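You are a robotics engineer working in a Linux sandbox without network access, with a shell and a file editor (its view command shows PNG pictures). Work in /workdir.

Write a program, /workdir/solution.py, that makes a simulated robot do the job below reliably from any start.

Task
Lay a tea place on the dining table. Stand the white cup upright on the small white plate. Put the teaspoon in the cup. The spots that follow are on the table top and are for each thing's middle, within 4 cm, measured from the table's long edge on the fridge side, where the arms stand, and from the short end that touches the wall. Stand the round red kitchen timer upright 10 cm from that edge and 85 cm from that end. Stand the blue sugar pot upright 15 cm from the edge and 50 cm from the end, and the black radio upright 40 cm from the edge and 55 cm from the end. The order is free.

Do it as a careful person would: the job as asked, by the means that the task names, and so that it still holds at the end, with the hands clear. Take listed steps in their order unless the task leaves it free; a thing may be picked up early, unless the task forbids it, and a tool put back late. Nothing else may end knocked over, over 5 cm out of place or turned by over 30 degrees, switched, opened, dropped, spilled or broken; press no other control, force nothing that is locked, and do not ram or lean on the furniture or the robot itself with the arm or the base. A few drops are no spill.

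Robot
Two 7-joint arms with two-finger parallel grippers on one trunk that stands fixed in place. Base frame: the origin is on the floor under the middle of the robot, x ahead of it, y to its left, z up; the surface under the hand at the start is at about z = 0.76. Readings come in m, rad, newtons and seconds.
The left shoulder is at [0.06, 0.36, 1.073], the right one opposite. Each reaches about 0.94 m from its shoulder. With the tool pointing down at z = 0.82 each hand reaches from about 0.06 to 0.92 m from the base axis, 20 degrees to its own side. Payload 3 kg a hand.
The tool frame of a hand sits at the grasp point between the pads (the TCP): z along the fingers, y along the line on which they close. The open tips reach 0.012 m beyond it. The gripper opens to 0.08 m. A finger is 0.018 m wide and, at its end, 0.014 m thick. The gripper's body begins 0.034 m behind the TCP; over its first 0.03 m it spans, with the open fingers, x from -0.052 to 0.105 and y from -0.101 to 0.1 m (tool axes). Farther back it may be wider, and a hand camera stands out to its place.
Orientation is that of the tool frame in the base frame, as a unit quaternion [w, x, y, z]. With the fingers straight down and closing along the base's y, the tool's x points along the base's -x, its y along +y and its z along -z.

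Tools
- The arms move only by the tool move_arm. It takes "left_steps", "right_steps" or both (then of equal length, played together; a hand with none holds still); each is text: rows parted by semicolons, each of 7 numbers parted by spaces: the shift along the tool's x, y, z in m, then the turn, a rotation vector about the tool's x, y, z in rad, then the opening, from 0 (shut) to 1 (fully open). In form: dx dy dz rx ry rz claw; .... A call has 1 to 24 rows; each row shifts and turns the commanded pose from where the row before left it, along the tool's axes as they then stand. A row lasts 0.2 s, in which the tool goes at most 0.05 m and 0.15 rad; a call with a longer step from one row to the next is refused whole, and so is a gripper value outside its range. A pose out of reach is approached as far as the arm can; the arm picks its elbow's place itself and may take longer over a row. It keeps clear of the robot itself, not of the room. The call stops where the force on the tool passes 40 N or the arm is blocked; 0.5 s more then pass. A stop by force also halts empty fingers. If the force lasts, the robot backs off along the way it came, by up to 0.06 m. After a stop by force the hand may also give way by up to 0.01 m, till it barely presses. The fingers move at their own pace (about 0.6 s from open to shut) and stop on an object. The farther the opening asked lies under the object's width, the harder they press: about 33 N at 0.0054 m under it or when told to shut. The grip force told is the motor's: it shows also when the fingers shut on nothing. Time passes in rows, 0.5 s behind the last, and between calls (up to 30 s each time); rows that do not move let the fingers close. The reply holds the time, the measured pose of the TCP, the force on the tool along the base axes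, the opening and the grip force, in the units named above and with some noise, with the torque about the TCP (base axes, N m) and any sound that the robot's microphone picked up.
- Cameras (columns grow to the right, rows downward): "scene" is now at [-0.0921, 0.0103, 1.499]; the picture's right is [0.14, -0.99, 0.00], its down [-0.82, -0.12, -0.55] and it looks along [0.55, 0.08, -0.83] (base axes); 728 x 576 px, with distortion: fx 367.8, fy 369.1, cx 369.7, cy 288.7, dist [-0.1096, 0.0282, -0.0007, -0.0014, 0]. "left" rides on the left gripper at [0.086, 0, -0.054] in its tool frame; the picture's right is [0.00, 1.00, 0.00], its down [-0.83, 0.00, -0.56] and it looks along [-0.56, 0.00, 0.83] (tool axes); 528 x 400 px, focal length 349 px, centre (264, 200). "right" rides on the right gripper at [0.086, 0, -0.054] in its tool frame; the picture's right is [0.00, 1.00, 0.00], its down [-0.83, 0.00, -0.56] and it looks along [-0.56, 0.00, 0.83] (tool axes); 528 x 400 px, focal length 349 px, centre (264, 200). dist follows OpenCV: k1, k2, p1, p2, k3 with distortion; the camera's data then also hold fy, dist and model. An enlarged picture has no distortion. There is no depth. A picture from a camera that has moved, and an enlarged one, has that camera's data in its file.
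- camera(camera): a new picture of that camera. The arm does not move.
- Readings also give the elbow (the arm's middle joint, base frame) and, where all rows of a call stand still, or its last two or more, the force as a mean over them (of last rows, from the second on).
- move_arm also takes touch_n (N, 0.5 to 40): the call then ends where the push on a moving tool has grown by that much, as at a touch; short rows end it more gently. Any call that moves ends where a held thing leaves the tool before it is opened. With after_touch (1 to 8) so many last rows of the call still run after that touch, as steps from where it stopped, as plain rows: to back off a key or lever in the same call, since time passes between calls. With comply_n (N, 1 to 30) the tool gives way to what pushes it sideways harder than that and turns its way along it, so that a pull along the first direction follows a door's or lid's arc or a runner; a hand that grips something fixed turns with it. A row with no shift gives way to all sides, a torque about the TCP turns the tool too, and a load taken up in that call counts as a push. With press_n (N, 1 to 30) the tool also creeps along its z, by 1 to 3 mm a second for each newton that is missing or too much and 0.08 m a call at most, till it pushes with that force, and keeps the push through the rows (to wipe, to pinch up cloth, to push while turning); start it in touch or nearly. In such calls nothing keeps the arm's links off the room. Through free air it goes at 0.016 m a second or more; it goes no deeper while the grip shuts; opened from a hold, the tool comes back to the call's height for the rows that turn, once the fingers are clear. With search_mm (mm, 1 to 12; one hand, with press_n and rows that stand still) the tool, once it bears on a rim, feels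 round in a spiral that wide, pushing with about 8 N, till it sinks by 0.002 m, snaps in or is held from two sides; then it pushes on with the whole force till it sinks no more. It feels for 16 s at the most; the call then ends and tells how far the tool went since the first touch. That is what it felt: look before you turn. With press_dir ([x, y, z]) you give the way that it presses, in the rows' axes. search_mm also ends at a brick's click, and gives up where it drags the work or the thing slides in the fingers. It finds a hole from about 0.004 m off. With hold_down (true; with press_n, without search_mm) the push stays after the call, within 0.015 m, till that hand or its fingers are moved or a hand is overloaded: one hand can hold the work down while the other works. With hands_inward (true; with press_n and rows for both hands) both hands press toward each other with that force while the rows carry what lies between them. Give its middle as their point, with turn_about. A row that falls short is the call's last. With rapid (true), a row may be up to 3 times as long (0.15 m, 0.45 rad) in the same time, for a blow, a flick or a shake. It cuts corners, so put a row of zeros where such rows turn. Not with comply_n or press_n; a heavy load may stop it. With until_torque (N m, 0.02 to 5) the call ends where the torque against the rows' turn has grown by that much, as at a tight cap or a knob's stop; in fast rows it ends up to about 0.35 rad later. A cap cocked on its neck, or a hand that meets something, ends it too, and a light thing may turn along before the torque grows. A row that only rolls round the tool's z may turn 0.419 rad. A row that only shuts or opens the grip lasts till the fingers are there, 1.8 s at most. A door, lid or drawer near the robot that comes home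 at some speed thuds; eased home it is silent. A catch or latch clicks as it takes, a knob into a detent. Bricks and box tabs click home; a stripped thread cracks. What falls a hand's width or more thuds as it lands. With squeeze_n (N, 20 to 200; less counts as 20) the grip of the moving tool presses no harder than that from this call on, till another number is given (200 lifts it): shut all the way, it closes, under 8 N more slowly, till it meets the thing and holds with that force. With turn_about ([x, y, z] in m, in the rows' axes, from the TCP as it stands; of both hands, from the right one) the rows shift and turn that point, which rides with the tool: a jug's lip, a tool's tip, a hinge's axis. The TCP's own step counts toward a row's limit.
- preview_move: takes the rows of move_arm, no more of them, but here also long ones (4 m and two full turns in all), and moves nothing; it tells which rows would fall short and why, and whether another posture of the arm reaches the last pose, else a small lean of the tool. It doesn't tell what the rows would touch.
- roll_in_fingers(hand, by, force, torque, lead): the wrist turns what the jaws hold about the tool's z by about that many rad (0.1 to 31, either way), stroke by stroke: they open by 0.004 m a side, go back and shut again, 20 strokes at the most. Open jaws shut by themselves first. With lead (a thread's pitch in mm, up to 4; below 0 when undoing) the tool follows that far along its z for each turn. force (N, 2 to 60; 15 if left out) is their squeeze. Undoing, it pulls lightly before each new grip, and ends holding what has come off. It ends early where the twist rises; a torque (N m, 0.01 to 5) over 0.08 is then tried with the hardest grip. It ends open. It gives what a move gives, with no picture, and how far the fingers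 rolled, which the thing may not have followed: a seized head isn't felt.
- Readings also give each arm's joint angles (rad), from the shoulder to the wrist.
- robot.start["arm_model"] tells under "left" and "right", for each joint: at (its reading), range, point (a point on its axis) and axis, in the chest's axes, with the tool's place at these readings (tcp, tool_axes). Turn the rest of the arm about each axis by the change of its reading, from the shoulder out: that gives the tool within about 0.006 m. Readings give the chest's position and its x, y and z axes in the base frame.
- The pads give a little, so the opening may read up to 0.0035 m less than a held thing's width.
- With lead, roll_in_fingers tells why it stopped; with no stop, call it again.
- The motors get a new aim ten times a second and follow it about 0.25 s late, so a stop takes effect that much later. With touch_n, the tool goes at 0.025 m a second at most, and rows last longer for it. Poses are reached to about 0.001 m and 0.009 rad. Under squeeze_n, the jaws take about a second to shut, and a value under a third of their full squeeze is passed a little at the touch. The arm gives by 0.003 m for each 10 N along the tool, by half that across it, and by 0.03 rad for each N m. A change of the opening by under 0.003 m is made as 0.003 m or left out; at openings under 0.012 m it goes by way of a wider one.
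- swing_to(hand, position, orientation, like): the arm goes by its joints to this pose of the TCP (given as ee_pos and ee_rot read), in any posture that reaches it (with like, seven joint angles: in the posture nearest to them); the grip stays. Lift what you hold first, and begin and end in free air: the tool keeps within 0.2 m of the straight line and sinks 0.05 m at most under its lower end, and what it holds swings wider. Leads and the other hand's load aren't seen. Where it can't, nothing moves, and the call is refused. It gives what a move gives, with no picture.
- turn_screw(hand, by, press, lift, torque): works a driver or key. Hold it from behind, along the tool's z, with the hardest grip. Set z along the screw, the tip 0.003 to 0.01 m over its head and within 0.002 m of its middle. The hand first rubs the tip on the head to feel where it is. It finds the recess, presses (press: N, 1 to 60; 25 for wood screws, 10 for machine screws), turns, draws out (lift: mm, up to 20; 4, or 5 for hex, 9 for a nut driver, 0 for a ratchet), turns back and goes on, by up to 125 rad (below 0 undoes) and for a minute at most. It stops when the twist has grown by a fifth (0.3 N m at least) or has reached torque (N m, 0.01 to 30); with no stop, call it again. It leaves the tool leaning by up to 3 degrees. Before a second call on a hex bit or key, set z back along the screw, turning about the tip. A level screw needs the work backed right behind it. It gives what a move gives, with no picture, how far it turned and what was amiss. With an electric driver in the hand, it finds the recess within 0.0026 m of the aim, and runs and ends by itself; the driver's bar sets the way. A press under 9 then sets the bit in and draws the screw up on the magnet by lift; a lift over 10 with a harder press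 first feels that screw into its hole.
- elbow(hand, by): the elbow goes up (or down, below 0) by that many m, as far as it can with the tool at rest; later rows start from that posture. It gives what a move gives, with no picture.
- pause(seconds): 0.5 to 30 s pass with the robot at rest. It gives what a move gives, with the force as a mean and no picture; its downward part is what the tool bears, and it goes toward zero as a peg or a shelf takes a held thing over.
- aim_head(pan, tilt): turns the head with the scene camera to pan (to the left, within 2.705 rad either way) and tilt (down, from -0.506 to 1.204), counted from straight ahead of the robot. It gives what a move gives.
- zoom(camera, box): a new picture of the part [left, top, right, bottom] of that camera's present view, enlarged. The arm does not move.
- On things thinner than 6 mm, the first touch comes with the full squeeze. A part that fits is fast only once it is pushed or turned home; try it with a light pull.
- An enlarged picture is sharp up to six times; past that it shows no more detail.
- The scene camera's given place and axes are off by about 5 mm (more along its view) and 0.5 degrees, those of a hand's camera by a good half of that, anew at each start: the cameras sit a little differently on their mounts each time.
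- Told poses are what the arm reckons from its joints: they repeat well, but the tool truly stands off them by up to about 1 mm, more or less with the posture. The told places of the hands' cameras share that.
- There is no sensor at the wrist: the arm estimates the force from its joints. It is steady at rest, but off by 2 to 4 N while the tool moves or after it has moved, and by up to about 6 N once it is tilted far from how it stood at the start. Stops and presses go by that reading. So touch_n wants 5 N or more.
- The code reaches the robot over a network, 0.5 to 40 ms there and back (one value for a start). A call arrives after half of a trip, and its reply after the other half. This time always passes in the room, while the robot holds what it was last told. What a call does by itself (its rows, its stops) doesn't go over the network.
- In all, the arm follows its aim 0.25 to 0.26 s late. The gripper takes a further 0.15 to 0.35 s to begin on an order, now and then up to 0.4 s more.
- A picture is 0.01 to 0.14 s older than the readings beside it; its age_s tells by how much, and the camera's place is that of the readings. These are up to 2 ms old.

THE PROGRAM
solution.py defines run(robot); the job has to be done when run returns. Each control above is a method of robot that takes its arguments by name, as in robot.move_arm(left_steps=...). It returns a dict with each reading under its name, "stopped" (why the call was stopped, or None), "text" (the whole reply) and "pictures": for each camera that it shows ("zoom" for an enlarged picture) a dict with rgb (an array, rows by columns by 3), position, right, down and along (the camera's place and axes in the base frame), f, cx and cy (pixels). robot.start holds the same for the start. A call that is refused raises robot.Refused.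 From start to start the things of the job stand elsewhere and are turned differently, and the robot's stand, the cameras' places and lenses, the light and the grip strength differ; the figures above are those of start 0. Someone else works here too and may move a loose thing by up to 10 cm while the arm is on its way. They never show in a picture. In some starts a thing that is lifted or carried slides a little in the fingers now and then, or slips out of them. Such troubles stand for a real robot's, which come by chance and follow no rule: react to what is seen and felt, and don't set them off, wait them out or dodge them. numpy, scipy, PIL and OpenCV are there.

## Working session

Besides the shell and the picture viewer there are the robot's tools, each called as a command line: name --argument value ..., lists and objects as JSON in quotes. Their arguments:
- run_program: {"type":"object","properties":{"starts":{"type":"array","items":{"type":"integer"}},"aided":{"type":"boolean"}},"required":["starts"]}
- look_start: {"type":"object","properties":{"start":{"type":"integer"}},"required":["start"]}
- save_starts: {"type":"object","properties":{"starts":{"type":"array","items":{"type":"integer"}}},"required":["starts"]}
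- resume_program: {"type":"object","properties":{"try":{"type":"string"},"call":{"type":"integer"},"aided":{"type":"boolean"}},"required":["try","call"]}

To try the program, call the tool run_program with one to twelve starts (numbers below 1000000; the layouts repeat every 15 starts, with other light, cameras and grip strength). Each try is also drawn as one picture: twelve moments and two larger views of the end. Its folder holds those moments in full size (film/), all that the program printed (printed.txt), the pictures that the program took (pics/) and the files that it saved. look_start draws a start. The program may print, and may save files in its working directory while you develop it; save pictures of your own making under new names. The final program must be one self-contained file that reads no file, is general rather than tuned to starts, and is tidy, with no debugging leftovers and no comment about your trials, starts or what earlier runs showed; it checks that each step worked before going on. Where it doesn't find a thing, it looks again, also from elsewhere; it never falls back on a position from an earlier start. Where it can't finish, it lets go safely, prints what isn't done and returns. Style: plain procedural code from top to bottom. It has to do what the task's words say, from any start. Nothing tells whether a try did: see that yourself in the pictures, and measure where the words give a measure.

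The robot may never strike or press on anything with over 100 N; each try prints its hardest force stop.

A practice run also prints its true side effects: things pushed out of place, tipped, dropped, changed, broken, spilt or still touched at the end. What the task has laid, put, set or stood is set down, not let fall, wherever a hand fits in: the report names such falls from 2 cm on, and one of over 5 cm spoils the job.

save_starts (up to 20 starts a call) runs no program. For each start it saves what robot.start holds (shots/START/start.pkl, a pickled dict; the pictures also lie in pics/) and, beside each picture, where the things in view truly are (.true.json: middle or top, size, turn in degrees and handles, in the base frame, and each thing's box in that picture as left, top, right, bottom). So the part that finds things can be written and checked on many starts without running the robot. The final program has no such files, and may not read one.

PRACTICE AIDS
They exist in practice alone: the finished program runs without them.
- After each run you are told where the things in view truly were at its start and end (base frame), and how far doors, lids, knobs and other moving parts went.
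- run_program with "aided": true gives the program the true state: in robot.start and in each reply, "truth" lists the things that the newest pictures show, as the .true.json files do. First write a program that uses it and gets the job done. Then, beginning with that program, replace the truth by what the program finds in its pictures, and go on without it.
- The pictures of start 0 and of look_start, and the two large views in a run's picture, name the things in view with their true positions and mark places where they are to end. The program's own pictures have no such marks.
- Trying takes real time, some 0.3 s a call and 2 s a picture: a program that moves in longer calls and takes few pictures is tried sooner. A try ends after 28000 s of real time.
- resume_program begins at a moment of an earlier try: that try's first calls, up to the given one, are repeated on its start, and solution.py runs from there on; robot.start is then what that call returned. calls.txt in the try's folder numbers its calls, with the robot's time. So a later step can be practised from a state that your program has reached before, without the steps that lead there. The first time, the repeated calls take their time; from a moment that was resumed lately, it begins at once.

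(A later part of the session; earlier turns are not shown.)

```bash
cd /workdir; cat src/c_move.py src/d_view.py src/e_model.py
```

```text
# ---------------------------------------------------------------- moving

def command(world, control, **arguments):
    """Calls one of the robot's moves and keeps its readings; False if it is refused."""
    try:
        world["reading"] = getattr(world["robot"], control)(**arguments)
    except world["robot"].Refused:
        return False
    return True


def tool_pose(world, hand):
    w, x, y, z = world["reading"][hand + "_ee_rot"]
    axes = Rotation.from_quat([x, y, z, w]).as_matrix() * (-1, 1, -1)
    return in_twist_range(hand, pose_of(world["reading"][hand + "_ee_pos"], axes))


def finger_gap(world, hand):
    return world["reading"][hand + "_finger_gap"]


def rows_text(poses, gap):
    """The rows that lead from each pose to the next."""
    axes = tool_axes(poses)
    shifts = np.einsum("nji,nj->ni", axes[:-1], np.diff(poses[:, :3], axis=0))
    turns = Rotation.from_matrix(np.swapaxes(axes[:-1], 1, 2) @ axes[1:]).as_rotvec()
    return ";".join(" ".join(f"{value:.5f}" for value in (*shift, *turn, gap / 0.08))
                    for shift, turn in zip(shifts, turns))


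def move(world, hand, waypoints, step=0.04, **options):
    """Goes through the waypoints; False if the arm was stopped or ended somewhere else."""
    poses = [tool_pose(world, hand)]
    for waypoint in waypoints:
        if np.abs(waypoint - poses[-1]).max() > 2e-4:
            poses += [poses[-1]] * (len(poses) > 1) + list(between(poses[-1], waypoint, step, 0.13))
    for first in range(1, len(poses), 22):
        here, batch = tool_pose(world, hand), poses[first:first + 22]
        rows = rows_text(np.array([here, *between(here, batch[0], 0.048, 0.145), *batch[1:]]), world["gap"][hand])
        if not command(world, "move_arm", **{hand + "_steps": rows}, **options) or world["reading"]["stopped"]:
            return False
        miss = tool_pose(world, hand) - batch[-1]
        if np.linalg.norm(miss[:3]) > 0.02 or np.abs(miss[3:]).sum() > 0.12:
            return False
    return True


def set_gap(world, hand, gap, **options):
    world["gap"][hand] = gap
    command(world, "move_arm", **{hand + "_steps": f"0 0 0 0 0 0 {gap / 0.08:.4f}"}, **options)


def arm_can_follow(world, hand, waypoints):
    poses = [tool_pose(world, hand)]
    for waypoint in waypoints:
        poses += list(between(poses[-1], waypoint, 1.0, 1.0))
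    reply = world["robot"].preview_move(**{hand + "_steps": rows_text(np.array(poses[:25]), 0.08)})
    return "fall short" not in reply["text"]


def raise_elbow(world, hand):
    """Brings the elbow back to the top, where the plans take it to be."""
    top = arm_shape(hand, tool_pose(world, hand))[0][5]
    if np.linalg.norm(world["reading"][hand + "_elbow"] - top) > 0.05:
        command(world, "elbow", hand=hand, by=0.15)


def travel(world, things, hand, end):
    """Takes an empty hand to a pose by a clear way."""
    way = route(world, hand, tool_pose(world, hand), end, max(finger_gap(world, hand), world["gap"][hand]), things)
    return way is not None and move(world, hand, way)


def park(world, things, hand):
    """Takes a hand up and out of the scene camera's view, with the arm in its usual posture."""
    here, rest = tool_pose(world, hand), np.array(PARK[hand], float)
    if same_pose(here, rest):
        return True
    if here[2] < CLEAR_Z - 0.01:
        shoulder = shoulder_of(hand)[:2]
        reach = np.clip(apart(here, shoulder), 0.45, 0.65)
        above = np.array([*(shoulder + reach * unit(here[:2] - shoulder)), CLEAR_Z, here[3], 0, 0])
        if not travel(world, things, hand, above):
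            move(world, hand, [shifted(tool_pose(world, hand), 0.04 * UP), above], touch_n=12)
        if tool_pose(world, hand)[2] < CLEAR_Z - 0.03:
            return False
    if not command(world, "swing_to", hand=hand, position=list(rest[:3]), orientation=[0, 0, 1, 0],
                   like=PARK_JOINTS[hand]):
        travel(world, things, hand, rest)
    return same_pose(tool_pose(world, hand), rest)


# ---------------------------------------------------------------- pictures

def corrected(view, error):
    """The view with its camera shifted and turned, along its own axes, by the error of its mount."""
    return {**view, "position": view["position"] + error[:3] @ view["axes"],
            "axes": Rotation.from_rotvec(error[3:]).as_matrix() @ view["axes"]}


def as_view(world, camera, picture):
    """A picture with its camera's data, and the robot's parts that may hide things in it."""
    parts = []
    for hand in SIDE:
        pose, balls = tool_pose(world, hand), hand_balls(finger_gap(world, hand))
        parts.append(np.c_[with_tool(pose, balls[:, :3]), balls[:, 3]][:4 if hand == camera else None])
        if hand != camera:
            wrist, elbow = arm_shape(hand, pose)[0][0], world["reading"][hand + "_elbow"]
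            arm = np.vstack([np.linspace(wrist, elbow, 7), np.linspace(elbow, shoulder_of(hand), 6)])
            parts.append(np.c_[arm, np.full(len(arm), 0.075)])
    view = {"camera": camera, "rgb": np.asarray(picture["rgb"]), "position": np.array(picture["position"]),
            "axes": np.array([picture["right"], picture["down"], picture["along"]]), "f": picture["f"],
            "centre": np.array([picture["cx"], picture["cy"]]), "robot": np.vstack(parts), "cues": {}}
    return corrected(view, world["mount errors"][camera])


def project(view, points):
    """Pixels of points in the base frame; those behind the camera land far outside the picture."""
    local = (points - view["position"]) @ view["axes"].T
    return view["f"] * local[..., :2] / np.maximum(local[..., 2:], 1e-3) + view["centre"]


def table_points(view, pixels):
    """Where the rays through these pixels meet the table's plane."""
    rays = np.c_[(pixels - view["centre"]) / view["f"], np.ones(len(pixels))] @ view["axes"]
    return view["position"] + rays * (TABLE_Z - view["position"][2]) / rays[:, 2:]


def hand_view(world, hand):
    return as_view(world, hand, world["robot"].camera(camera=hand)["pictures"][hand])


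def scene_view(world, middle, half_sizes):
    """The part of the scene camera's view that holds a box, enlarged."""
    size = np.array(world["scene"]["rgb"].shape[1::-1])
    pixels = project(world["scene"], middle + grid_of(1, 1, 1, 1) * half_sizes)
    half = size * np.clip((np.ptp(pixels, axis=0) / size).max(), 1 / 6, 1) / 2
    middle = np.clip((pixels.min(0) + pixels.max(0)) / 2, half, size - half)
    box = [int(value) for value in (*(middle - half), *(middle + half))]
    return as_view(world, "scene", world["robot"].zoom(camera="scene", box=box)["pictures"]["zoom"])


def overview(world):
    """Two enlarged pictures that cover the table within the arms' reach."""
    return [scene_view(world, (0.68, y, TABLE_Z + 0.07), (0.38, 0.33, 0.07)) for y in (0.3, -0.24)]


def close_views(world, hand, place):
    """Pictures of a place by a hand's camera and by the scene camera."""
    return [hand_view(world, hand), scene_view(world, place[:3] + 0.05 * UP, (0.15, 0.15, 0.08))]


def table_texture(view, grid):
    """The picture laid onto a grid in the table's plane, without its slow changes of brightness."""
    pixels = project(view, grid).astype(np.float32)
    grey = np.log(cv2.GaussianBlur(view["rgb"].astype(np.float32), (0, 0), 0.7).min(-1) + 20)
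    flat = cv2.remap(grey, pixels, None, cv2.INTER_LINEAR)
    seen = cv2.erode((flat > 2.99).astype(np.uint8), np.ones((37, 37), np.uint8), borderValue=0)
    return flat - cv2.GaussianBlur(flat, (0, 0), 4), seen


def shared_spots(first, second):
    """Grid positions (column, row) of the same marks in two table textures."""
    half, reach = 16, 20
    overlap = cv2.copyMakeBorder((first[1] & second[1])[40:-40, 40:-40], 40, 40, 40, 40, cv2.BORDER_CONSTANT)
    corners = cv2.goodFeaturesToTrack(first[0], 120, 0.01, 16, mask=overlap, blockSize=9)
    pairs = []
    for x, y in [] if corners is None else corners[:, 0].astype(int):
        mark, area = (texture[y - size:y + size + 1, x - size:x + size + 1]
                      for texture, size in ((first[0], half), (second[0], half + reach)))
        likeness = cv2.matchTemplate(area, mark, cv2.TM_CCOEFF_NORMED)
        _, best, _, (u, v) = cv2.minMaxLoc(likeness)
        if best > 0.65 and 0 < u < 2 * reach and 0 < v < 2 * reach:
            fine = [(a - c) / (2 * (a - 2 * best + c) - 1e-9)
                    for a, _, c in (likeness[v, u - 1:u + 2], likeness[v - 1:v + 2, u])]
            pairs.append([(x, y), (x + u - reach + fine[0], y + v - reach + fine[1])])
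    return np.reshape(pairs, (-1, 2, 2))


def mount_errors(views):
    """How each camera sits on its mount, from the table's pattern as the overlapping views show it."""
    step, corner = 0.00125, np.array([0.2, -0.65, TABLE_Z])
    textures = [table_texture(view, corner + step * np.dstack([*np.meshgrid(np.arange(750), np.arange(1150)),
                                                               np.zeros((1150, 750))])) for view in views]
    matches = []
    for i, j in itertools.combinations(range(len(views)), 2):
        if views[j]["camera"] != "scene":
            spots = corner + step * np.pad(shared_spots(textures[i], textures[j]), ((0, 0), (0, 0), (0, 1)))
            matches.append([(views[k], project(views[k], spots[:, side])) for side, k in enumerate((i, j))])
    spreads = np.array([[0.005, 0.005, 0.008, 0.009, 0.009, 0.009]] + [[0.003, 0.003, 0.004, 0.005, 0.005, 0.005]] * 2)

    def errors(values):
        return dict(zip(CAMERAS, values.reshape(3, 6) * spreads))

    def misfits(values, scale):
        gaps = np.vstack([np.subtract(*(table_points(corrected(view, errors(values)[view["camera"]]), pixels)
                                        for view, pixels in pair))[:, :2] for pair in matches]) / scale
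        sizes = np.linalg.norm(gaps, axis=1, keepdims=True) + 1e-9
        return np.r_[(gaps * np.sqrt(np.log1p(sizes ** 2)) / sizes).ravel(), values]

    values = np.zeros(18)
    for scale in (0.006, 0.002, 0.0007):
        values = least_squares(misfits, values, args=(scale,), max_nfev=25).x
    return errors(values)


# ---------------------------------------------------------------- what things look like
# A model holds probes in the thing's own frame. An edge probe is a point, its stretch of the edge and the normals
# of the two faces that meet there: it shows where just one of them faces the camera. A colour probe is a point
# and the normal of its face.

def circle(radius, height, count=48):
    return radius * heading(np.arange(count + 1) * 2 * np.pi / count) + height * UP


def edge_probes(starts, ends, first_normals, second_normals):
    probes = []
    for start, end, first, second in zip(*np.broadcast_arrays(starts, ends, first_normals, second_normals)):
        count = int(np.linalg.norm(end - start) / 0.004) + 1
        stretch = (end - start) / count
        probes += [(start + (k + 0.5) * stretch, stretch, first, second) for k in range(count)]
    return np.array(probes)


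def crease(points, normals=UP):
    """A line that shows from the side to which the normals point."""
    points = np.array(points, float)
    return edge_probes(points[:-1], points[1:], np.broadcast_to(normals, points.shape)[1:], np.zeros(3))


def outline(points):
    """The outline of the convex body round these points."""
    hull = ConvexHull(points)
    face, corner = np.nonzero(hull.neighbors > np.arange(len(hull.simplices))[:, None])
    starts, ends = (hull.points[hull.simplices[face, (corner + k) % 3]] for k in (1, 2))
    first, second = hull.equations[face, :3], hull.equations[hull.neighbors[face, corner], :3]
    bent = (first * second).sum(-1) < 0.9999
    return edge_probes(starts[bent], ends[bent], first[bent], second[bent])


def round_outline(*profile):
    return outline(np.vstack([circle(radius, height)[1:] for radius, height in profile]))


def rounded_box(middle, half_sizes, radius):
    ball = np.vstack([circle(np.cos(rise), np.sin(rise), 16)[1:] for rise in np.linspace(-1.5, 1.5, 9)])
    return outline(middle + np.sign(ball + 1e-9) * (np.array(half_sizes) - radius) + radius * ball)


def tube(profile, radius, y=0):
    """The outline of a rod that is bent through these points (x, z)."""
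    points, probes = np.insert(np.array(profile, float), 1, y, axis=1), []
    for start, end in zip(points[:-1], points[1:]):
        normals = circle(1, 0, 12)[:, :2] @ [unit(np.cross(end - start, (0, 1, 0))), (0, 1, 0)]
        out = radius * unit(normals[:-1] + normals[1:])
        probes.append(edge_probes(start + out, end + out, normals[:-1], normals[1:]))
    return np.vstack(probes)


def patch(points, normals=UP):
    return np.stack(np.broadcast_arrays(np.array(points, float), normals), 1)


def box_patches(middle, half_sizes, inset):
    """Colour probes on the four sides of a box."""
    grid = np.array([point for point in itertools.product((-1, -0.5, 0, 0.5, 1), repeat=3)
                     if (abs(point[0]) == 1) != (abs(point[1]) == 1) and abs(point[2]) < 1])
    normals = np.trunc(grid)
    return patch(middle + grid * (np.array(half_sizes) - inset) + inset * normals, normals)


def marble_border(start, end, inward):
    """A line along which the table's marble meets its wooden rim."""
    line, inward = np.linspace(start, end, 60), np.array(inward)
    return {"edge": [crease([start, end])], "wood": [patch(line - 0.005 * inward)],
            "dark": [patch(line + 0.008 * inward)]}


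def make_models():
    """For each thing and each cue (a kind of edge or a colour), its probes."""
    out = circle(1, 0, 16)
    shaft = [(0.026, 0.0035, 0.004), (-0.0705, 0.006, 0.003), (-0.0705, -0.006, 0.003), (0.026, -0.0035, 0.004)]
    bowl = circle(1, 0, 24) * (0.0225, 0.0145, 0) + (0.048, 0, 0.0065)
    loop = [(0.0395 + 0.027 * np.sin(angle), 0.0395 + 0.022 * np.cos(angle)) for angle in np.linspace(-0.1, 3.24, 10)]
    bar = [(0.072, 0.1865), (0.0825, 0.182), (0.0885, 0.1725), (0.0885, 0.155)]
    grille = [(x, -0.045, z) for x, z in zip((-0.111, 0.02, 0.02, -0.111, -0.111), (0.029, 0.029, 0.14, 0.14, 0.029))]
    case = (0, 0, 0.083), (0.129, 0.043, 0.072)
    leaning = [(x, side * width, z + thickness) for x, width, z in ((0.012, 0.004, 0.053), (0.058, 0.006, 0.117))
               for side in (-1, 1) for thickness in (-0.001, 0.003)]
    models = {
        "cup": {"edge": [round_outline((0.0265, 0), (0.031, 0.0045), (0.033, 0.0705)), crease(circle(0.029, 0.0705))],
                "white": [patch(circle(0.031, 0.0705, 24))]},
        "handle": {"edge": [tube(loop, 0.0055)], "white": [patch(np.insert(loop, 1, 0, axis=1))]},
        "plate": {"edge": [crease(circle(radius, 0.02)) for radius in (0.075, 0.0705, 0.066)],
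                  "white": [patch(circle(0.055, 0.016, 24))], "green": [patch(circle(0.068, 0.02, 32))]},
        "timer": {"edge": [round_outline((0.031, 0.0045), (0.031, 0.0525), (0.027, 0.0595), (0.0205, 0.0615))]
                  + [crease(circle(0.031, height), circle(1, 0)) for height in (0.036, 0.051)],
                  "red": [patch(circle(0.008, 0.062, 6)), patch(circle(0.022, 0.061, 12))]},
        "pot": {"edge": [round_outline((0.063, 0), (0.066, 0.0075), (0.068, 0.0855)), crease(circle(0.0625, 0.0855))],
                "blue": [patch(circle(0.065, 0.0855, 24)), patch(circle(0.067, 0.05, 16), out)]},
        "radio": {"edge": [rounded_box(*case, 0.018)], "grey": [box_patches(*case, 0.01)],
                  "edge of fittings": [tube([(-x, z) for x, z in bar[::-1]] + bar, 0.005), crease(grille, (0, -1, 0)),
                                       tube([(-0.1045, 0.159), (0.0765, 0.159)], 0.0025, 0.0305)]},
        "spoon": {"edge": [crease(shaft), crease(shaft, -UP)], "edge of bowl": [crease(bowl), crease(bowl, -UP)]},
        "stirrer": {"edge": [outline(leaning)]},
        "file": {"edge": [rounded_box((0, 0, 0.155), (0.11, 0.04, 0.155), 0.006)],
                 "red": [box_patches((0, 0, 0.08), (0.11, 0.04, 0.08), 0)]},
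        "long edge": marble_border((0.019, -0.05, 0), (0.019, -1.2, 0), (1, 0, 0)),
        "wall end": marble_border((0.04, -0.013, 0), (0.70, -0.013, 0), (0, -1, 0)),
    }
    return {name: {cue: np.vstack(parts) for cue, parts in model.items()} for name, model in models.items()}


MODELS = make_models()


def showing(view, name, place, cue, things):
    """The probes of a thing that face the camera and that no other thing hides, in the base frame."""
    probes, axes = MODELS[name][cue], axes_of(place).T
    sight = (view["position"] - place[:3]) @ axes.T - probes[:, 0]
    facing = np.einsum("nki,ni->nk", probes[:, -2:], sight) > 0
    chosen = np.nonzero(facing[:, 0] != facing[:, 1] if "edge" in cue else facing[:, 1])[0]
    if "edge" in cue:
        along = np.cumsum(np.linalg.norm(np.cross(probes[chosen, 1], unit(sight[chosen])), axis=1))
        spacing = max(0.003, along.max(initial=0) / 120)
        chosen = chosen[np.diff(along // spacing, prepend=0) > 0]
    points, stretches = place[:3] + probes[chosen, 0] @ axes, probes[chosen, 1] @ axes
    rays = points[:, None] + np.linspace(0.01, 0.45, 32)[:, None] * (view["position"] - points)[:, None]
    free = (distance_to(things, rays) > 0.005).all(-1)
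    return points[free], stretches[free]
```

```bash
cd /workdir; cat src/f_find.py src/g_look.py src/h_job.py
```

```text
# ---------------------------------------------------------------- finding things

def ramp(values, low, high):
    return np.clip((values - low) / (high - low), 0, 1)


def colour_map(rgb, cue):
    """How well each pixel fits a colour, from 0 to 1."""
    red, green, blue = np.moveaxis(rgb + 8, -1, 0)
    if cue == "red":
        return ramp(1 - green / red, 0.42, 0.56) * ramp(blue / green, 0.45, 0.62)
    if cue == "blue":
        return ramp(1 - red / blue, -0.12, 0.12) * ramp(blue, 50, 100)
    if cue == "green":
        return ramp(green ** 2 / (red * blue), 1.05, 1.3)
    if cue == "white":
        return ramp(green, 70, 140) * ramp(red / blue, 0.7, 0.85) * ramp(blue / red, 0.45, 0.6)
    if cue == "grey":
        return ramp(red, 190, 130) * ramp(blue / red, 0.5, 0.7)
    if cue == "wood":
        return ramp(1 - blue / red, 0.25, 0.45)
    return ramp(red, 130, 80)


def edge_map(rgb):
    """The direction of edges, as (cos, sin) of twice the gradient's angle, large where they stand out."""
    smooth = cv2.GaussianBlur(np.log(rgb + 25), (0, 0), 0.6)
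    dx, dy = (cv2.Sobel(smooth, cv2.CV_32F, *order) / 8 for order in ((1, 0), (0, 1)))
    xx, yy, xy = (cv2.GaussianBlur((a * b).mean(-1), (0, 0), 0.6) for a, b in ((dx, dx), (dy, dy), (dx, dy)))
    field = np.dstack([xx - yy, 2 * xy])
    around = cv2.GaussianBlur(xx + yy, (0, 0), 3) + 0.012 ** 2
    return field / (np.linalg.norm(field, axis=-1) + around)[..., None]


def cue_map(view, cue, shrink):
    """A cue over the shrunken picture in two channels; the third is 1 where the robot is not in the way."""
    if (cue, shrink) not in view["cues"]:
        rgb = cv2.resize(view["rgb"].astype(np.float32), None, None, 1 / shrink, 1 / shrink, cv2.INTER_AREA)
        free = np.ones(rgb.shape[:2], np.float32)
        for ball in view["robot"]:
            depth = (ball[:3] - view["position"]) @ view["axes"][2]
            if depth > 1.5 * ball[3]:
                middle = np.round(project(view, ball[:3]) / shrink).astype(int)
                cv2.circle(free, tuple(middle.tolist()), int(view["f"] * ball[3] / depth / shrink), 0, -1)
        values = edge_map(rgb) if cue == "edge" else np.dstack([colour_map(rgb, cue), 0 * free])
        view["cues"][cue, shrink] = np.dstack([values * free[..., None], free]).astype(np.float32)
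    return view["cues"][cue, shrink]


def evidence(view, name, cue, place, shifts, step, things):
    """For each shift of a place: the sum of a cue over the thing's probes, and how many of them are in sight."""
    points, stretches = showing(view, name, place, cue, things)
    local = ((points - view["position"]) @ view["axes"].T).astype(np.float32)
    ahead = local[:, 2] > 0.03
    if not ahead.any():
        return np.zeros((2, len(shifts)))
    local, points, stretches = local[ahead], points[ahead], stretches[ahead]
    shrink = 2 ** int(np.clip(np.round(np.log2(0.4 * step * view["f"] / np.median(local[:, 2]))), 0, 4))
    moved = local.T[:, None] + (view["axes"] @ shifts.T).astype(np.float32)[..., None]
    columns, rows = (moved[k] / np.maximum(moved[2], 0.01) * np.float32(view["f"] / shrink)
                     + np.float32((view["centre"][k] + 0.5) / shrink - 0.5) for k in (0, 1))
    samples = cv2.remap(cue_map(view, cue.split()[0], shrink), columns, rows, cv2.INTER_LINEAR)
    weights = np.zeros((len(points), 3, 2), np.float32)
    weights[:, 0, 0] = weights[:, 2, 1] = 1
    if "edge" in cue:
        du, dv = unit(project(view, points + 0.01 * stretches) - project(view, points)).T
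        weights[:, :2, 0] = np.c_[dv * dv - du * du, -2 * du * dv]
    return (samples.reshape(len(shifts), -1) @ weights.reshape(-1, 2)).T


def fit_scores(views, name, place, shifts, step, things):
    """How well the views show a thing at each shift of a place: its edges, weighed by its colours."""
    edges, colours = [], []
    for cue in MODELS[name]:
        total, count = sum(evidence(view, name, cue, place, shifts, step, things) for view in views)
        if "edge" in cue:
            edges.append(np.maximum(total + 1.5, 0.01) / (count + 15))
        else:
            colours.append(0.2 + 0.8 * (total + 0.7) / (count + 1))
    return np.prod(edges, axis=0) ** (1 / len(edges)) * np.prod(colours, axis=0)


def grid_of(step, *counts):
    """Points a step apart, so many to either side of zero along x, y and z."""
    return step * np.array(list(itertools.product(*(range(-count, count + 1) for count in counts))), float)


def beside(things, name):
    """The things that may hide a thing; the cup and the spoon in it count as one, and the plate hides no spoon."""
    return without(things, name, *{"cup": ["stirrer"], "stirrer": ["cup"], "spoon": ["plate"]}.get(name, []))


def all_turns(place, count):
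    """A place turned about its own upright in so many even steps."""
    return combined(place, np.outer(np.arange(count) * 2 * np.pi / count, (0, 0, 0, 1, 0, 0)))


def score_of(fit):
    return fit[0]


def best_fit(views, name, places, shifts, step, things):
    """The best score among all shifts of these places, and the place that has it."""
    scores = np.array([fit_scores(views, name, place, shifts, step, things) for place in places])
    which, where = np.unravel_index(scores.argmax(), scores.shape)
    return scores[which, where], shifted(places[which], shifts[where])


def refined(views, name, place, things, steps=(0.005, *FINE_STEPS), held=False):
    """The best fit near a place, found in ever finer steps: its score and its place."""
    leaning = leans(place) and name in LEAN_STEPS and not held
    free = np.eye(6)[3:][[name in TURN_ARM, leaning and name != "spoon", leaning]] / TURN_ARM.get(name, 0.05)
    for step in np.repeat(steps, 1 + leaning):
        places = [place] + [place + count * step * turn for turn in free for count in (-1, 1, -2, 2)]
        score, place = best_fit(views, name, places, grid_of(step, 3, 3, int(held or leaning)), step, things)
    return score, place


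def rough_fit(views, name, middle, reach, things):
    """The best fit, in any turn, on the free table round a place."""
    grid = grid_of(0.008, *[round(reach / 0.008)] * 2, 0)
    room = distance_to(without(things, "plate") if name == "cup" else things, middle[:3] + grid)
    shifts = grid[room >= min(BLOCKS[name][0][3] - 0.01, room.max())]
    return best_fit(views, name, all_turns(middle, 44 if name in TURN_ARM else 1), shifts, 0.008, {})


def turn_fit(views, name, cup, things):
    """The best fit of what stands out from a cup, at any turn about it."""
    return best_fit(views, name, all_turns(cup, 90), grid_of(0.0015, 1, 1, 1), 0.002, beside(things, "cup"))


def best_of(views, name, fits, things):
    """The best of some fits; a radio is tried both ways round, a cup is set on the plate and turned by its handle."""
    score, place = max(fits, key=score_of)
    if name == "radio":
        flipped = refined(views, name, all_turns(place, 2)[1], beside(things, name), FINE_STEPS)
        score, place = max((score, place), flipped, key=score_of)
    if name == "cup" and not leans(place):
        place[2] = TABLE_Z + PLATE_FLOOR * ("plate" in things and apart(place, things["plate"]) < 0.04)
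        score, place = refined(views, name, place, beside(things, name), FINE_STEPS)
    if name == "cup":
        handle_score, handle = turn_fit(views, "handle", place, things)
        if handle_score > GOOD_FIT["handle"] and "stirrer" not in things:
            place[3:] = handle[3:]
    return score, place


def score_in_place(views, name, things):
    """How well the views show a thing at its known place, a radio either way round."""
    return max(refined(views, name, place, beside(things, name), FINE_STEPS[1:])[0]
               for place in all_turns(things[name], 2 if name == "radio" else 1))


def fit_nearby(views, name, things):
    """The best fit of a thing at or near its known place."""
    known, others = things[name], beside(things, name)
    rough = rough_fit(views, name, known, 0.11, others)[1]
    fits = [refined(views, name, known, others, FINE_STEPS), refined(views, name, rough, others)]
    score, place = best_of(views, name, fits, things)
    halves = 2 if name in ("radio", "file") else 1
    place[3] = known[3] + wrap(halves * (place[3] - known[3])) / halves
    return score, place


def fit_anywhere(views, name, table, things):
    """The best fit of a thing anywhere on the table."""
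    tiles = itertools.product(np.linspace(0.12, 0.61, 4), np.linspace(0.12, 1.42, 9))
    rough = [rough_fit(views, name, upright(on_table(table, *tile)), 0.08, things) for tile in tiles]
    rough.sort(key=score_of)
    return best_of(views, name, [refined(views, name, place, things) for _, place in rough[-6:]], things)


def fit_leaning(views, name, things):
    """The best fit of a thing that has fallen onto the plate or its rim and leans there."""
    middle, count = upright([*things["plate"][:2], TABLE_Z + 0.018]), round((RADIUS["plate"] + RADIUS[name]) / 0.009)
    rough = [best_fit(views, name, all_turns(middle, 44 if name in TURN_ARM else 1) + np.r_[0, 0, 0, lean],
                      grid_of(0.008, count, count, 1), 0.008, {}) for lean in grid_of(0.15, 0, *LEAN_STEPS[name])]
    rough.sort(key=score_of)
    return best_of(views, name, [refined(views, name, place, beside(things, name)) for _, place in rough[-5:]], things)


def find_table(views, things):
    """The table's near corner at the wall and its turn, from its long edge and its end; None if either doesn't show."""
    guesses = [upright((0.35, 0.7, TABLE_Z), turn) for turn in np.arange(-15, 16) * 0.015]
    _, corner = best_fit(views, "long edge", guesses, grid_of(0.006, 40, 0, 0), 0.006, things)
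    edge_score, corner = refined(views, "long edge", corner, things)
    for step, count in ((0.005, 60), (0.001, 8)):
        along_edge = turned(grid_of(step, 0, count, 0), corner[3])
        end_score, corner = best_fit(views, "wall end", [corner], along_edge, step, things)
    return corner if min(edge_score, end_score) > 0.15 else None


# ---------------------------------------------------------------- keeping track of the table

def scan(world, things, poses):
    """Pictures of the table from above, by both hands' cameras."""
    views = []
    for hand, side in SIDE.items():
        world["gap"][hand] = 0.08
        for pose in poses:
            if travel(world, things, hand, np.multiply(pose, (1, side, 1, side, side, 1))):
                views.append(hand_view(world, hand))
        if not park(world, things, hand):
            break
    return views


def find(world, things, views, name, share):
    """Looks for a thing all over the table, then in the cup (the spoon) and on the plate, and notes where it is."""
    score, place = fit_anywhere(views, name, world["table"], things)
    if name == "spoon" and score < GOOD_FIT[name] and "cup" in things:
        in_cup = turn_fit(views, "stirrer", things["cup"], things)
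        if in_cup[0] > share * GOOD_FIT["stirrer"]:
            name, (score, place) = "stirrer", in_cup
    if name in LEAN_STEPS and "plate" in things and (score < GOOD_FIT[name] or name in world["dropped"]):
        leaning = fit_leaning(views, name, things)
        if leaning[0] > 1.2 * score:
            score, place = leaning
    if score > share * GOOD_FIT[name]:
        things[name] = place
    return name in things


def forms_of(names):
    return names + ["stirrer"] * ("spoon" in names)


def search(world, things, views, names):
    """Finds the named things afresh, from more places if need be. What stays unseen keeps its last place."""
    last = {name: things.pop(name) for name in forms_of(names) if name in things}
    names = [name for name in names if not find(world, things, views, name, 1)]
    if names:
        views = views + scan(world, {**last, **things}, WIDER_SCANS)
        names = [name for name in names if not find(world, things, views, name, FAIR)]
    things.update({name: last[name] for name in forms_of(names) if name in last})
    world["unseen"] = names


def differs(first, second):
    return apart(first, second) > 0.012 or np.abs(wrap(first[3:] - second[3:])).max() > 0.3


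def confirm(things, views, name):
    """Whether the pictures show a thing standing where it should; its place is then made more exact."""
    if name == "spoon" and "stirrer" in things:
        return score_in_place(views, "stirrer", things) > GOOD_FIT["stirrer"]
    if name not in things or leans(things[name]):
        return False
    score, place = fit_nearby(views, name, things)
    if score < GOOD_FIT[name] or differs(place, things[name]):
        return False
    things[name] = place
    return True


def has_moved(things, views, name):
    """Whether a thing shows clearly better somewhere else than at its known place."""
    score, place = fit_nearby(views, name, things)
    best_here = score_in_place(views, name, things)
    return score > max(1.2 * GOOD_FIT[name], 1.3 * best_here) and apart(place, things[name]) > 0.015


def survey(world, things):
    """Checks all things with the scene camera; the hands look for those that it doesn't confirm."""
    views = overview(world)
    unsure = [name for name in THINGS if name in world["unseen"] or not confirm(things, views, name)]
    if unsure:
        search(world, things, views + scan(world, things, SCANS), unsure)


def take_bearings(world, things):
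    """Corrects the cameras, then finds the table and what is on it; False if the table doesn't show."""
    command(world, "aim_head", pan=0.08, tilt=0.8)
    world["scene"] = as_view(world, "scene", world["robot"].camera(camera="scene")["pictures"]["scene"])
    views = overview(world) + scan(world, things, SCANS)
    world["mount errors"] = mount_errors(views)
    views = [corrected(view, world["mount errors"][view["camera"]]) for view in views]
    for poses in ([], WIDER_SCANS):
        views += scan(world, things, poses)
        find(world, things, views, "file", FAIR)
        table = find_table(views, things)
        if table is not None:
            world["table"] = table
            things["wall"] = upright(on_table(table, 0.4, -0.05), table[3])
            search(world, things, views, [name for name in THINGS if name not in things])
            return True
    return False


# ---------------------------------------------------------------- handling things

def shows_in_place(things, views, name):
    return score_in_place(views, name, things) > min(FAIR * GOOD_FIT[name], 0.15)


def reach_for(world, things, plan):
    """Brings the open fingers round a thing, looking on the way; False if the table is no longer as planned."""
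    name, hand = plan["name"], plan["hand"]
    world["gap"][hand] = OPEN_GAP[name]
    if not travel(world, things, hand, backed_off(plan["pick"], HOVER)):
        return False
    raise_elbow(world, hand)
    score, place = fit_nearby(close_views(world, hand, things[name]), name, things)
    if score < FAIR * GOOD_FIT[name] or differs(place, things[name]):
        return False
    things[name] = place
    pick = plan["pick"] = in_twist_range(hand, combined(place, plan["grip"]))
    if not move(world, hand, [backed_off(pick, HOVER), backed_off(pick, NEAR[name])], step=0.02):
        return False
    views = [hand_view(world, hand)]
    if not shows_in_place(things, views, name) or has_moved(things, views, name):
        return False
    move(world, hand, [pick], step=0.02, touch_n=7)
    if np.linalg.norm(tool_pose(world, hand)[:3] - pick[:3]) > 0.004:
        return False
    views = [hand_view(world, hand)] + overview(world)
    return shows_in_place(things, views[:1], name) and not any(
        has_moved(things, views, other) for other in THINGS[1:] if other in things)


def holds(world, plan):
    least, most = HELD_GAP[plan["name"]]
    return least < finger_gap(world, plan["hand"]) < most and world["reading"][plan["hand"] + "_grasp_force"] > 10


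def held_fits(world, things, plan, views, changes, steps):
    """The fits of the held thing with each of these changes of its grip."""
    name, pose = plan["name"], tool_pose(world, plan["hand"])
    return [refined(views, name, held_place(pose, plan["grip"] + change), without(things, name), steps, held=True)
            for change in changes]


def sits_well(world, things, plan):
    """Whether the lifted thing has not slid down; a pot's sideways shift in the fingers goes into the plan."""
    name, hand = plan["name"], plan["hand"]
    slides = [(0, 0, slide, 0, 0, 0) for slide in (0, 0.012, 0.018, 0.024, 0.030, 0.036)]
    (score, place), *slid = held_fits(world, things, plan, [hand_view(world, hand)], slides, FINE_STEPS)
    if name == "pot" and score > FAIR * GOOD_FIT[name]:
        pose = tool_pose(world, hand)
        offset = (held_place(pose, plan["grip"]) - place)[:3] * (1, 1, 0)
        plan["put"] = shifted(plan["put"], turned(offset, plan["put"][3] - pose[3]))
    return max(slid, key=score_of)[0] < max(1.4 * score, FAIR * GOOD_FIT[name])


def aim_spoon(world, things, plan, views):
    """Makes up for the spoon's droop in the fingers; False if it droops too far or the hand would have no room."""
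    droops = np.arange(-5, 11) * 0.06
    changes = np.outer(-np.cos(plan["grip"][3]) * droops, (0, 0, 0, 0, 0, 1))
    scores = [score for score, _ in held_fits(world, things, plan, views, changes, FINE_STEPS[1:])]
    best = np.argmax(scores * np.where(droops == 0, 1.25, 1))
    planned, real = (with_tool(plan["put"], in_hand(plan["grip"] + change, SPOON_TIP[None]))[0]
                     for change in (0, changes[best]))
    plan["put"] = shifted(plan["put"], planned - real)
    room, strain = clearance(plan["hand"], plan["put"], OPEN_GAP["spoon"], without(things, "spoon"))
    return abs(droops[best]) < 0.4 and room > 0.003 and np.isfinite(strain)


def carry(world, things, plan):
    """Lifts the gripped thing and takes it above its place; False if anything is amiss on the way or there."""
    name, hand = plan["name"], plan["hand"]
    way = carry_way(world, things, plan, plan["pick"])
    if not way or not move(world, hand, way[:1], step=0.015) or not holds(world, plan):
        return False
    if name in ("cup", "timer", "pot") and not sits_well(world, things, plan):
        return False
    if not move(world, hand, way[1:], step=0.025) or not holds(world, plan):
        return False
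    raise_elbow(world, hand)
    views = close_views(world, hand, plan["place"])
    now = {**things, name: held_place(tool_pose(world, hand), plan["grip"])}
    neighbours = [other for other in without(things, name)
                  if other in THINGS[1:] and apart(things[other], plan["place"]) < 0.3]
    if any(has_moved(without(now, "spoon") if name == "spoon" else now, views, other) for other in neighbours):
        return False
    return not plan["in cup"] or aim_spoon(world, things, plan, views)


def lower(world, plan):
    """Lowers the held thing till it stands, the spoon till it is at the cup's floor; False if it doesn't get there."""
    hand, put = plan["hand"], plan["put"]
    if not move(world, hand, [shifted(put, (0.075 if plan["in cup"] else LIFT) * UP)], step=0.015):
        return False
    for _ in range(4):
        before = tool_pose(world, hand)[2]
        move(world, hand, [shifted(put, (0 if plan["in cup"] else -0.008) * UP)], step=0.005, touch_n=6)
        height = tool_pose(world, hand)[2]
        if not holds(world, plan) or height < put[2] + 0.004 or height > before - 0.003:
            break
    return holds(world, plan) and height < put[2] + 0.035


def put_back(world, things, plan):
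    """Sets what the fingers still hold down where it came from, or else right below."""
    hand, back = plan["hand"], {**plan, "in cup": False, "put": plan["pick"]}
    way = carry_way(world, things, back, shifted(tool_pose(world, hand), -LIFT * UP))
    if not way or not move(world, hand, way, step=0.02):
        here = tool_pose(world, hand)
        back["put"] = np.r_[here[:2], plan["pick"][2], here[3:]]
    if finger_gap(world, hand) > EMPTY_GAP:
        lower(world, back)


def let_go(world, plan):
    """Opens fingers that are round something and draws the hand back."""
    hand = plan["hand"]
    if finger_gap(world, hand) > EMPTY_GAP:
        set_gap(world, hand, np.clip(finger_gap(world, hand) + 0.01, OPEN_GAP[plan["name"]], 0.08))
    move(world, hand, [backed_off(tool_pose(world, hand), 0.08)], step=0.02)


def carry_out(world, things, plan):
    """Tries one planned move and notes where the thing should now be; the hand ends empty."""
    name, hand, pick = plan["name"], plan["hand"], plan["pick"]
    if not reach_for(world, things, plan):
        print(f"Things are not as planned at the {name}; looking again.")
        world["failed"].append((hand, pick))
        if np.linalg.norm(tool_pose(world, hand)[:3] - pick[:3]) < HOVER - 0.02:
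            move(world, hand, [backed_off(plan["pick"], HOVER)], step=0.02)
        return
    set_gap(world, hand, 0, squeeze_n=SQUEEZE[name])
    if not holds(world, plan):
        print(f"The fingers missed the {name}.")
        world["failed"].append((hand, pick))
    elif carry(world, things, plan) and lower(world, plan):
        del things[name]
        things.update(after(things, plan))
        world["dropped"].discard(name)
        if plan["in cup"]:
            world["unseen"].append(name)
        elif tool_pose(world, hand)[2] > plan["put"][2] + 0.016:
            world["dropped"].add(name)
    else:
        set_gap(world, hand, 0)
        if finger_gap(world, hand) > EMPTY_GAP:
            print(f"The {name} has slid in the fingers or has no clear way; putting it back.")
            put_back(world, things, plan)
        if finger_gap(world, hand) < EMPTY_GAP:
            print(f"The {name} has slipped out of the fingers.")
            world["dropped"].add(name)
        x, y, _, yaw, _, _ = held_place(tool_pose(world, hand), plan["grip"])
        things[name] = upright((x, y, TABLE_Z), yaw)
    let_go(world, plan)


# ---------------------------------------------------------------- the job

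def choose(world, things):
    """The next move; a thing that fell onto its own spot is set down there anew."""
    again = [job_plan(world, things, name) for name in world["dropped"] if is_done(world, things, name)]
    plan = min(again + [NO_PLAN], key=cost_of)
    return next_plan(world, things) if plan is NO_PLAN else plan


def lay_place(world, things):
    """Plans, moves and looks in turn till nothing is left to do."""
    for _ in range(MOST_MOVES):
        plan = choose(world, things)
        if plan is NO_PLAN:
            return
        if arm_can_follow(world, plan["hand"], plan["approach"] + [plan["pick"]] + plan["carry"] + [plan["put"]]):
            carry_out(world, things, plan)
            if not park(world, things, plan["hand"]):
                return
            survey(world, things)
        else:
            world["failed"].append((plan["hand"], plan["pick"]))


def run(robot):
    world = {"robot": robot, "reading": robot.start, "gap": dict.fromkeys(SIDE, 0.08),
             "mount errors": dict.fromkeys(CAMERAS, np.zeros(6)), "table": upright((0.3, 0.8, TABLE_Z)),
             "failed": [], "unseen": [], "dropped": set()}
    things = {}
    if all(park(world, things, hand) for hand in SIDE) and take_bearings(world, things):
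        lay_place(world, things)
    left = open_jobs(world, things)
    print("Not done: " + ", ".join(left) if left else "The tea place is laid.")
```

```bash
cd /workdir; cat src/dev_wrap.py src/dev_drops.py dev/sub.py dev/calls.py dev/sheet.py; ls runs; ls runs/020*; nproc
```

```text
import time as _time, pickle as _pickle, traceback as _tb
np.set_printoptions(precision=3,suppress=True,linewidth=200)
_NM={'tea cup':'cup','dessert plate':'plate','teaspoon':'spoon','kitchen timer':'timer','sugar pot':'pot','radio':'radio','recipe file':'file'}
_T={};_OUT=[];_STACK=[];_L=[None];_STATES=[]
def _say(*a): _OUT.append('%6.1f '%_L[0].clock+'  '*len(_STACK)+' '.join(str(x) for x in a))
class Logger:
    def __init__(s,r): s.r=r;s.start=r.start;s.Refused=r.Refused;s.log=[];s.clock=0;s.npic=0;s.rec('start',{},r.start)
    def rec(s,n,kw,r):
        if not isinstance(r,dict): s.log.append((n,kw,'/'.join(_STACK),{'text':r}));return
        d={k:v for k,v in r.items() if k!='pictures'};s.clock=r.get('clock',s.clock)
        d['pictures']={c:{k:v for k,v in p.items() if k!='rgb'} for c,p in (r.get('pictures') or {}).items()}
        s.log.append((n,kw,'/'.join(_STACK),d))
        for t in r.get('truth') or []:
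            if t['name'] in _NM:
                m=_NM[t['name']];y=np.radians(t['yaw']);p=np.array([*t['centre'][:2],t['foot_top_z'][0],y])
                if m=='cup': p[:3]-=0.0195*heading(y)
                if m=='file': p[3]-=np.pi/2
                _T[m]=(p,t)
        if r.get('stopped'): _say('#%d STOP'%(len(s.log)-1),r['stopped'][:110])
    def __getattr__(s,n):
        def f(**kw):
            try: r=getattr(s.r,n)(**kw)
            except s.Refused as e: _say('REFUSED',n,str(e)[:200]);raise
            s.rec(n,kw,r);return r
        return f
def _err(name,place):
    if name not in _T: return ''
    p,t=_T[name];d=place[:4]-p
    return 'err %.0f %.0f mm'%(d[0]*1e3,d[1]*1e3)+(' %.0f deg'%np.degrees(wrap(d[3])) if name in('cup','radio','spoon','file') else '')+(' TILT %s'%t['tilt'] if t['tilt']>4 else '')
def _wrap(fn,show=None,pre=None):
    f=globals()[fn]
    def g(*a,**k):
        if pre: pre(*a,**k)
        _STACK.append(fn);t=_time.process_time()
        try: r=f(*a,**k)
        finally: _STACK.pop()
        if show:
            s=show(r,*a,**k)
            if s is not None: _say(fn,s,'(%.0fs)'%(_time.process_time()-t) if _time.process_time()-t>3 else '')
        return r
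    globals()[fn]=g
def _hand(world,h): r=world['reading'];return '%s F%s gap %s grip %s'%(r[h+'_ee_pos'],r[h+'_force'],r[h+'_finger_gap'],r[h+'_grasp_force'])
def _state(world,things,plan=None):
    _STATES.append((len(_L[0].log)-1,{k:v for k,v in world.items() if k not in('robot','scene','reading')},dict(things),plan and dict(plan)))
    _STATES[-1]=_pickle.loads(_pickle.dumps(_STATES[-1]))
_wrap('fit_nearby',lambda r,v,n,th:'#%d %s %.2f %s d=%.0f %s'%(len(_L[0].log)-1,n,r[0],r[1],1e3*apart(r[1],th[n]),_err(n,r[1])))
_wrap('score_in_place',lambda r,v,n,th:'#%d %s %.2f'%(len(_L[0].log)-1,n,r))
_wrap('fit_leaning',lambda r,v,n,*a:'%s %.2f %s %s'%(n,r[0],r[1],_T.get(n,(0,{}))[1].get('centre')))
_wrap('fit_anywhere',lambda r,v,n,*a:'%s %.2f %s %s'%(n,r[0],r[1],_err(n,r[1])))
_wrap('turn_fit',lambda r,v,n,*a:'%s %.2f %s'%(n,r[0],r[1]) if n=='stirrer' else None)
_wrap('find_table',lambda r,*a:str(r))
_wrap('mount_errors',lambda r,*a:'')
_wrap('has_moved',lambda r,th,v,n:n+' MOVED' if r else None)
_wrap('confirm',lambda r,th,v,n:None if r else n+' UNSURE')
_wrap('aim_spoon',lambda r,w,th,p,v:'%s put %s %s'%(r,p['put'],_T.get('spoon',(0,{}))[1].get('tilt')))
_wrap('sits_well',lambda r,w,th,p:'%s %s'%(r,_T.get(p['name'],(0,{}))[1].get('foot_top_z')))
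_wrap('scan',lambda r,w,th,p:'%d views'%len(r) if len(p) else None)
_wrap('search',lambda r,w,th,v,n:'%s unseen %s'%(n,w['unseen']))
_wrap('survey',lambda r,w,th:'open %s'%(open_jobs(w,th),),lambda w,th:_state(w,th))
_wrap('take_bearings',lambda r,*a:str(r))
_wrap('travel',lambda r,*a:None if r else 'FAILED')
_wrap('park',lambda r,*a:None if r else 'FAILED')
_wrap('arm_can_follow',lambda r,*a:None if r else 'NO')
_wrap('raise_elbow')
_wrap('choose',lambda r,*a:'NO PLAN' if r is NO_PLAN else 'PLAN %s %s cost %.2f pick %s put %s rise %.3f'%(r['name'],r['hand'],r['cost'],r['pick'],r['put'],r['carry'][0][2]-r['pick'][2]),lambda w,th:_state(w,th))
_wrap('reach_for',lambda r,w,th,p:'%s %s'%(r,_hand(w,p['hand'])),lambda w,th,p:_state(w,th,p))
_wrap('carry',lambda r,w,th,p:'%s %s'%(r,_hand(w,p['hand'])),lambda w,th,p:_state(w,th,p))
_wrap('lower',lambda r,w,p:'%s dz %.0f %s'%(r,1e3*(tool_pose(w,p['hand'])[2]-p['put'][2]),_hand(w,p['hand'])))
_wrap('put_back',lambda r,w,th,p:'PUT BACK')
_wrap('let_go',lambda r,w,p:_hand(w,p['hand']))
_main=run
def run(robot):
    L=_L[0]=Logger(robot)
    try: _main(L)
    except Exception: _OUT.append(_tb.format_exc());print(_OUT[-1][-600:])
    finally:
        _pickle.dump(L.log,open('log.pkl','wb'));_pickle.dump(_STATES,open('states.pkl','wb'));open('out.txt','w').write('\n'.join(_OUT)+'\n')
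        t='\n'.join(_OUT);print('moves',t.count('PLAN ')-t.count('NO PLAN '),'scans',t.count(' views'),'moved',t.count('MOVED'),'back',t.count('PUT BACK'),'cpu %.0f'%_time.process_time())

_left={'cup':2,'spoon':2};_rng=[None];MOST_MOVES=30
_carry=carry
def carry(world,things,plan):
    n,h=plan['name'],plan['hand']
    if _rng[0] is None: _rng[0]=np.random.default_rng(int(abs(world['mount errors']['scene'][0])*1e7))
    if _left.get(n) and (plan['in cup'] or plan['place'][2]>TABLE_Z) and apart(things[n],things['plate'])>0.1:
        _left[n]-=1;way=carry_way(world,things,plan,plan['pick']);d=_rng[0].uniform(0.035,0.095) if n=='cup' else _rng[0].uniform(0.02,0.1)
        path=[way[0]]+[p for a,b in zip(way[:-1],way[1:]) for p in between(a,b,0.004,1)]
        k=next((i for i,p in enumerate(path) if apart(held_place(p,plan['grip']),things['plate'])<d),len(path)-1)
        ws=[w for w in way if any(np.allclose(w,p) for p in path[:k])]
        move(world,h,way[:1],step=0.015);move(world,h,ws[1:]+[path[k]],step=0.025);set_gap(world,h,OPEN_GAP[n]);set_gap(world,h,OPEN_GAP[n])
        t=_T[n][1];_say('DROP',n,'%.3f'%d,t['centre'],t['yaw'],'tilt',t['tilt'],t['foot_top_z'],'off %.3f'%apart(t['centre'],things['plate']));print(_OUT[-1])
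        return False
    return _carry(world,things,plan)
def sub(f,a,b,n=1):
    f='src/'+f if '/' not in f else f
    s=open(f).read()
    assert s.count(a)>=1,(f,a)
    assert n==0 or s.count(a)==n,(f,a,s.count(a))
    open(f,'w').write(s.replace(a,b))
import pickle,sys
run,name,a,b=sys.argv[1],sys.argv[2],int(sys.argv[3]),int(sys.argv[4])
L=pickle.load(open(run+'/log.pkl','rb'))
for i in range(a,b+1):
    n,kw,tag,r=L[i]
    h='left' if 'left_steps' in kw or kw.get('hand')=='left' else 'right'
    t=[t for t in r.get('truth') or [] if name in t['name'] and 'knob' not in t['name']]
    rows=kw.get(h+'_steps','')
    print(i,n,tag,r.get('clock'),rows.count(';')+1 if rows else '',r.get(h+'_ee_pos'),r.get(h+'_force'),r.get(h+'_finger_gap'),r.get(h+'_grasp_force'),[(x['centre'],x['yaw'],x['tilt'],x['foot_top_z']) for x in t],r.get('sound',''),(r.get('stopped') or '')[:50])
    if len(sys.argv)>5: print(r['text'])
import sys,cv2,numpy as np
run=sys.argv[1];ims=[]
for n in sys.argv[2:]:
    im=cv2.resize(cv2.imread(f'{run}/pics/{n}.png'),(400,300));cv2.putText(im,n,(5,20),0,0.6,(0,255,255),2);ims.append(im)
while len(ims)%3: ims.append(0*ims[0])
cv2.imwrite('dev/sheet.png',np.vstack([np.hstack(ims[i:i+3]) for i in range(0,len(ims),3)]))
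002_start3
003_start1
004_start1
005_start1
005_start15
005_start17
006_start3
006_start4
006_start5
006_start6
006_start7
006_start8
007_start18
007_start21
007_start23
007_start24
007_start25
007_start26
007_start27
007_start28
007_start29
008_start30
008_start31
009_start31
010_start31
011_start31
012_start31
013_start31
014_start31
015_start30
016_start32
016_start33
016_start34
016_start35
016_start36
016_start37
016_start38
016_start39
016_start40
016_start41
016_start42
016_start43
017_start24
017_start25
018_start100
018_start101
018_start102
018_start103
018_start104
018_start105
018_start106
018_start107
018_start108
018_start109
018_start110
018_start111
019_start112
019_start113
019_start114
019_start115
019_start116
019_start117
019_start118
019_start119
019_start120
019_start121
019_start122
019_start123
020_start105
020_start108
020_start110
020_start111
runs/020_start105:
calls.txt
film
film.png
log.pkl
out.txt
pics
printed.txt
solution.py
states.pkl

runs/020_start108:
calls.txt
film
film.png
log.pkl
out.txt
pics
printed.txt
solution.py
states.pkl

runs/020_start110:
calls.txt
film
film.png
log.pkl
out.txt
pics
printed.txt
solution.py
states.pkl

runs/020_start111:
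calls.txt
film
film.png
log.pkl
out.txt
pics
printed.txt
solution.py
states.pkl
2
```

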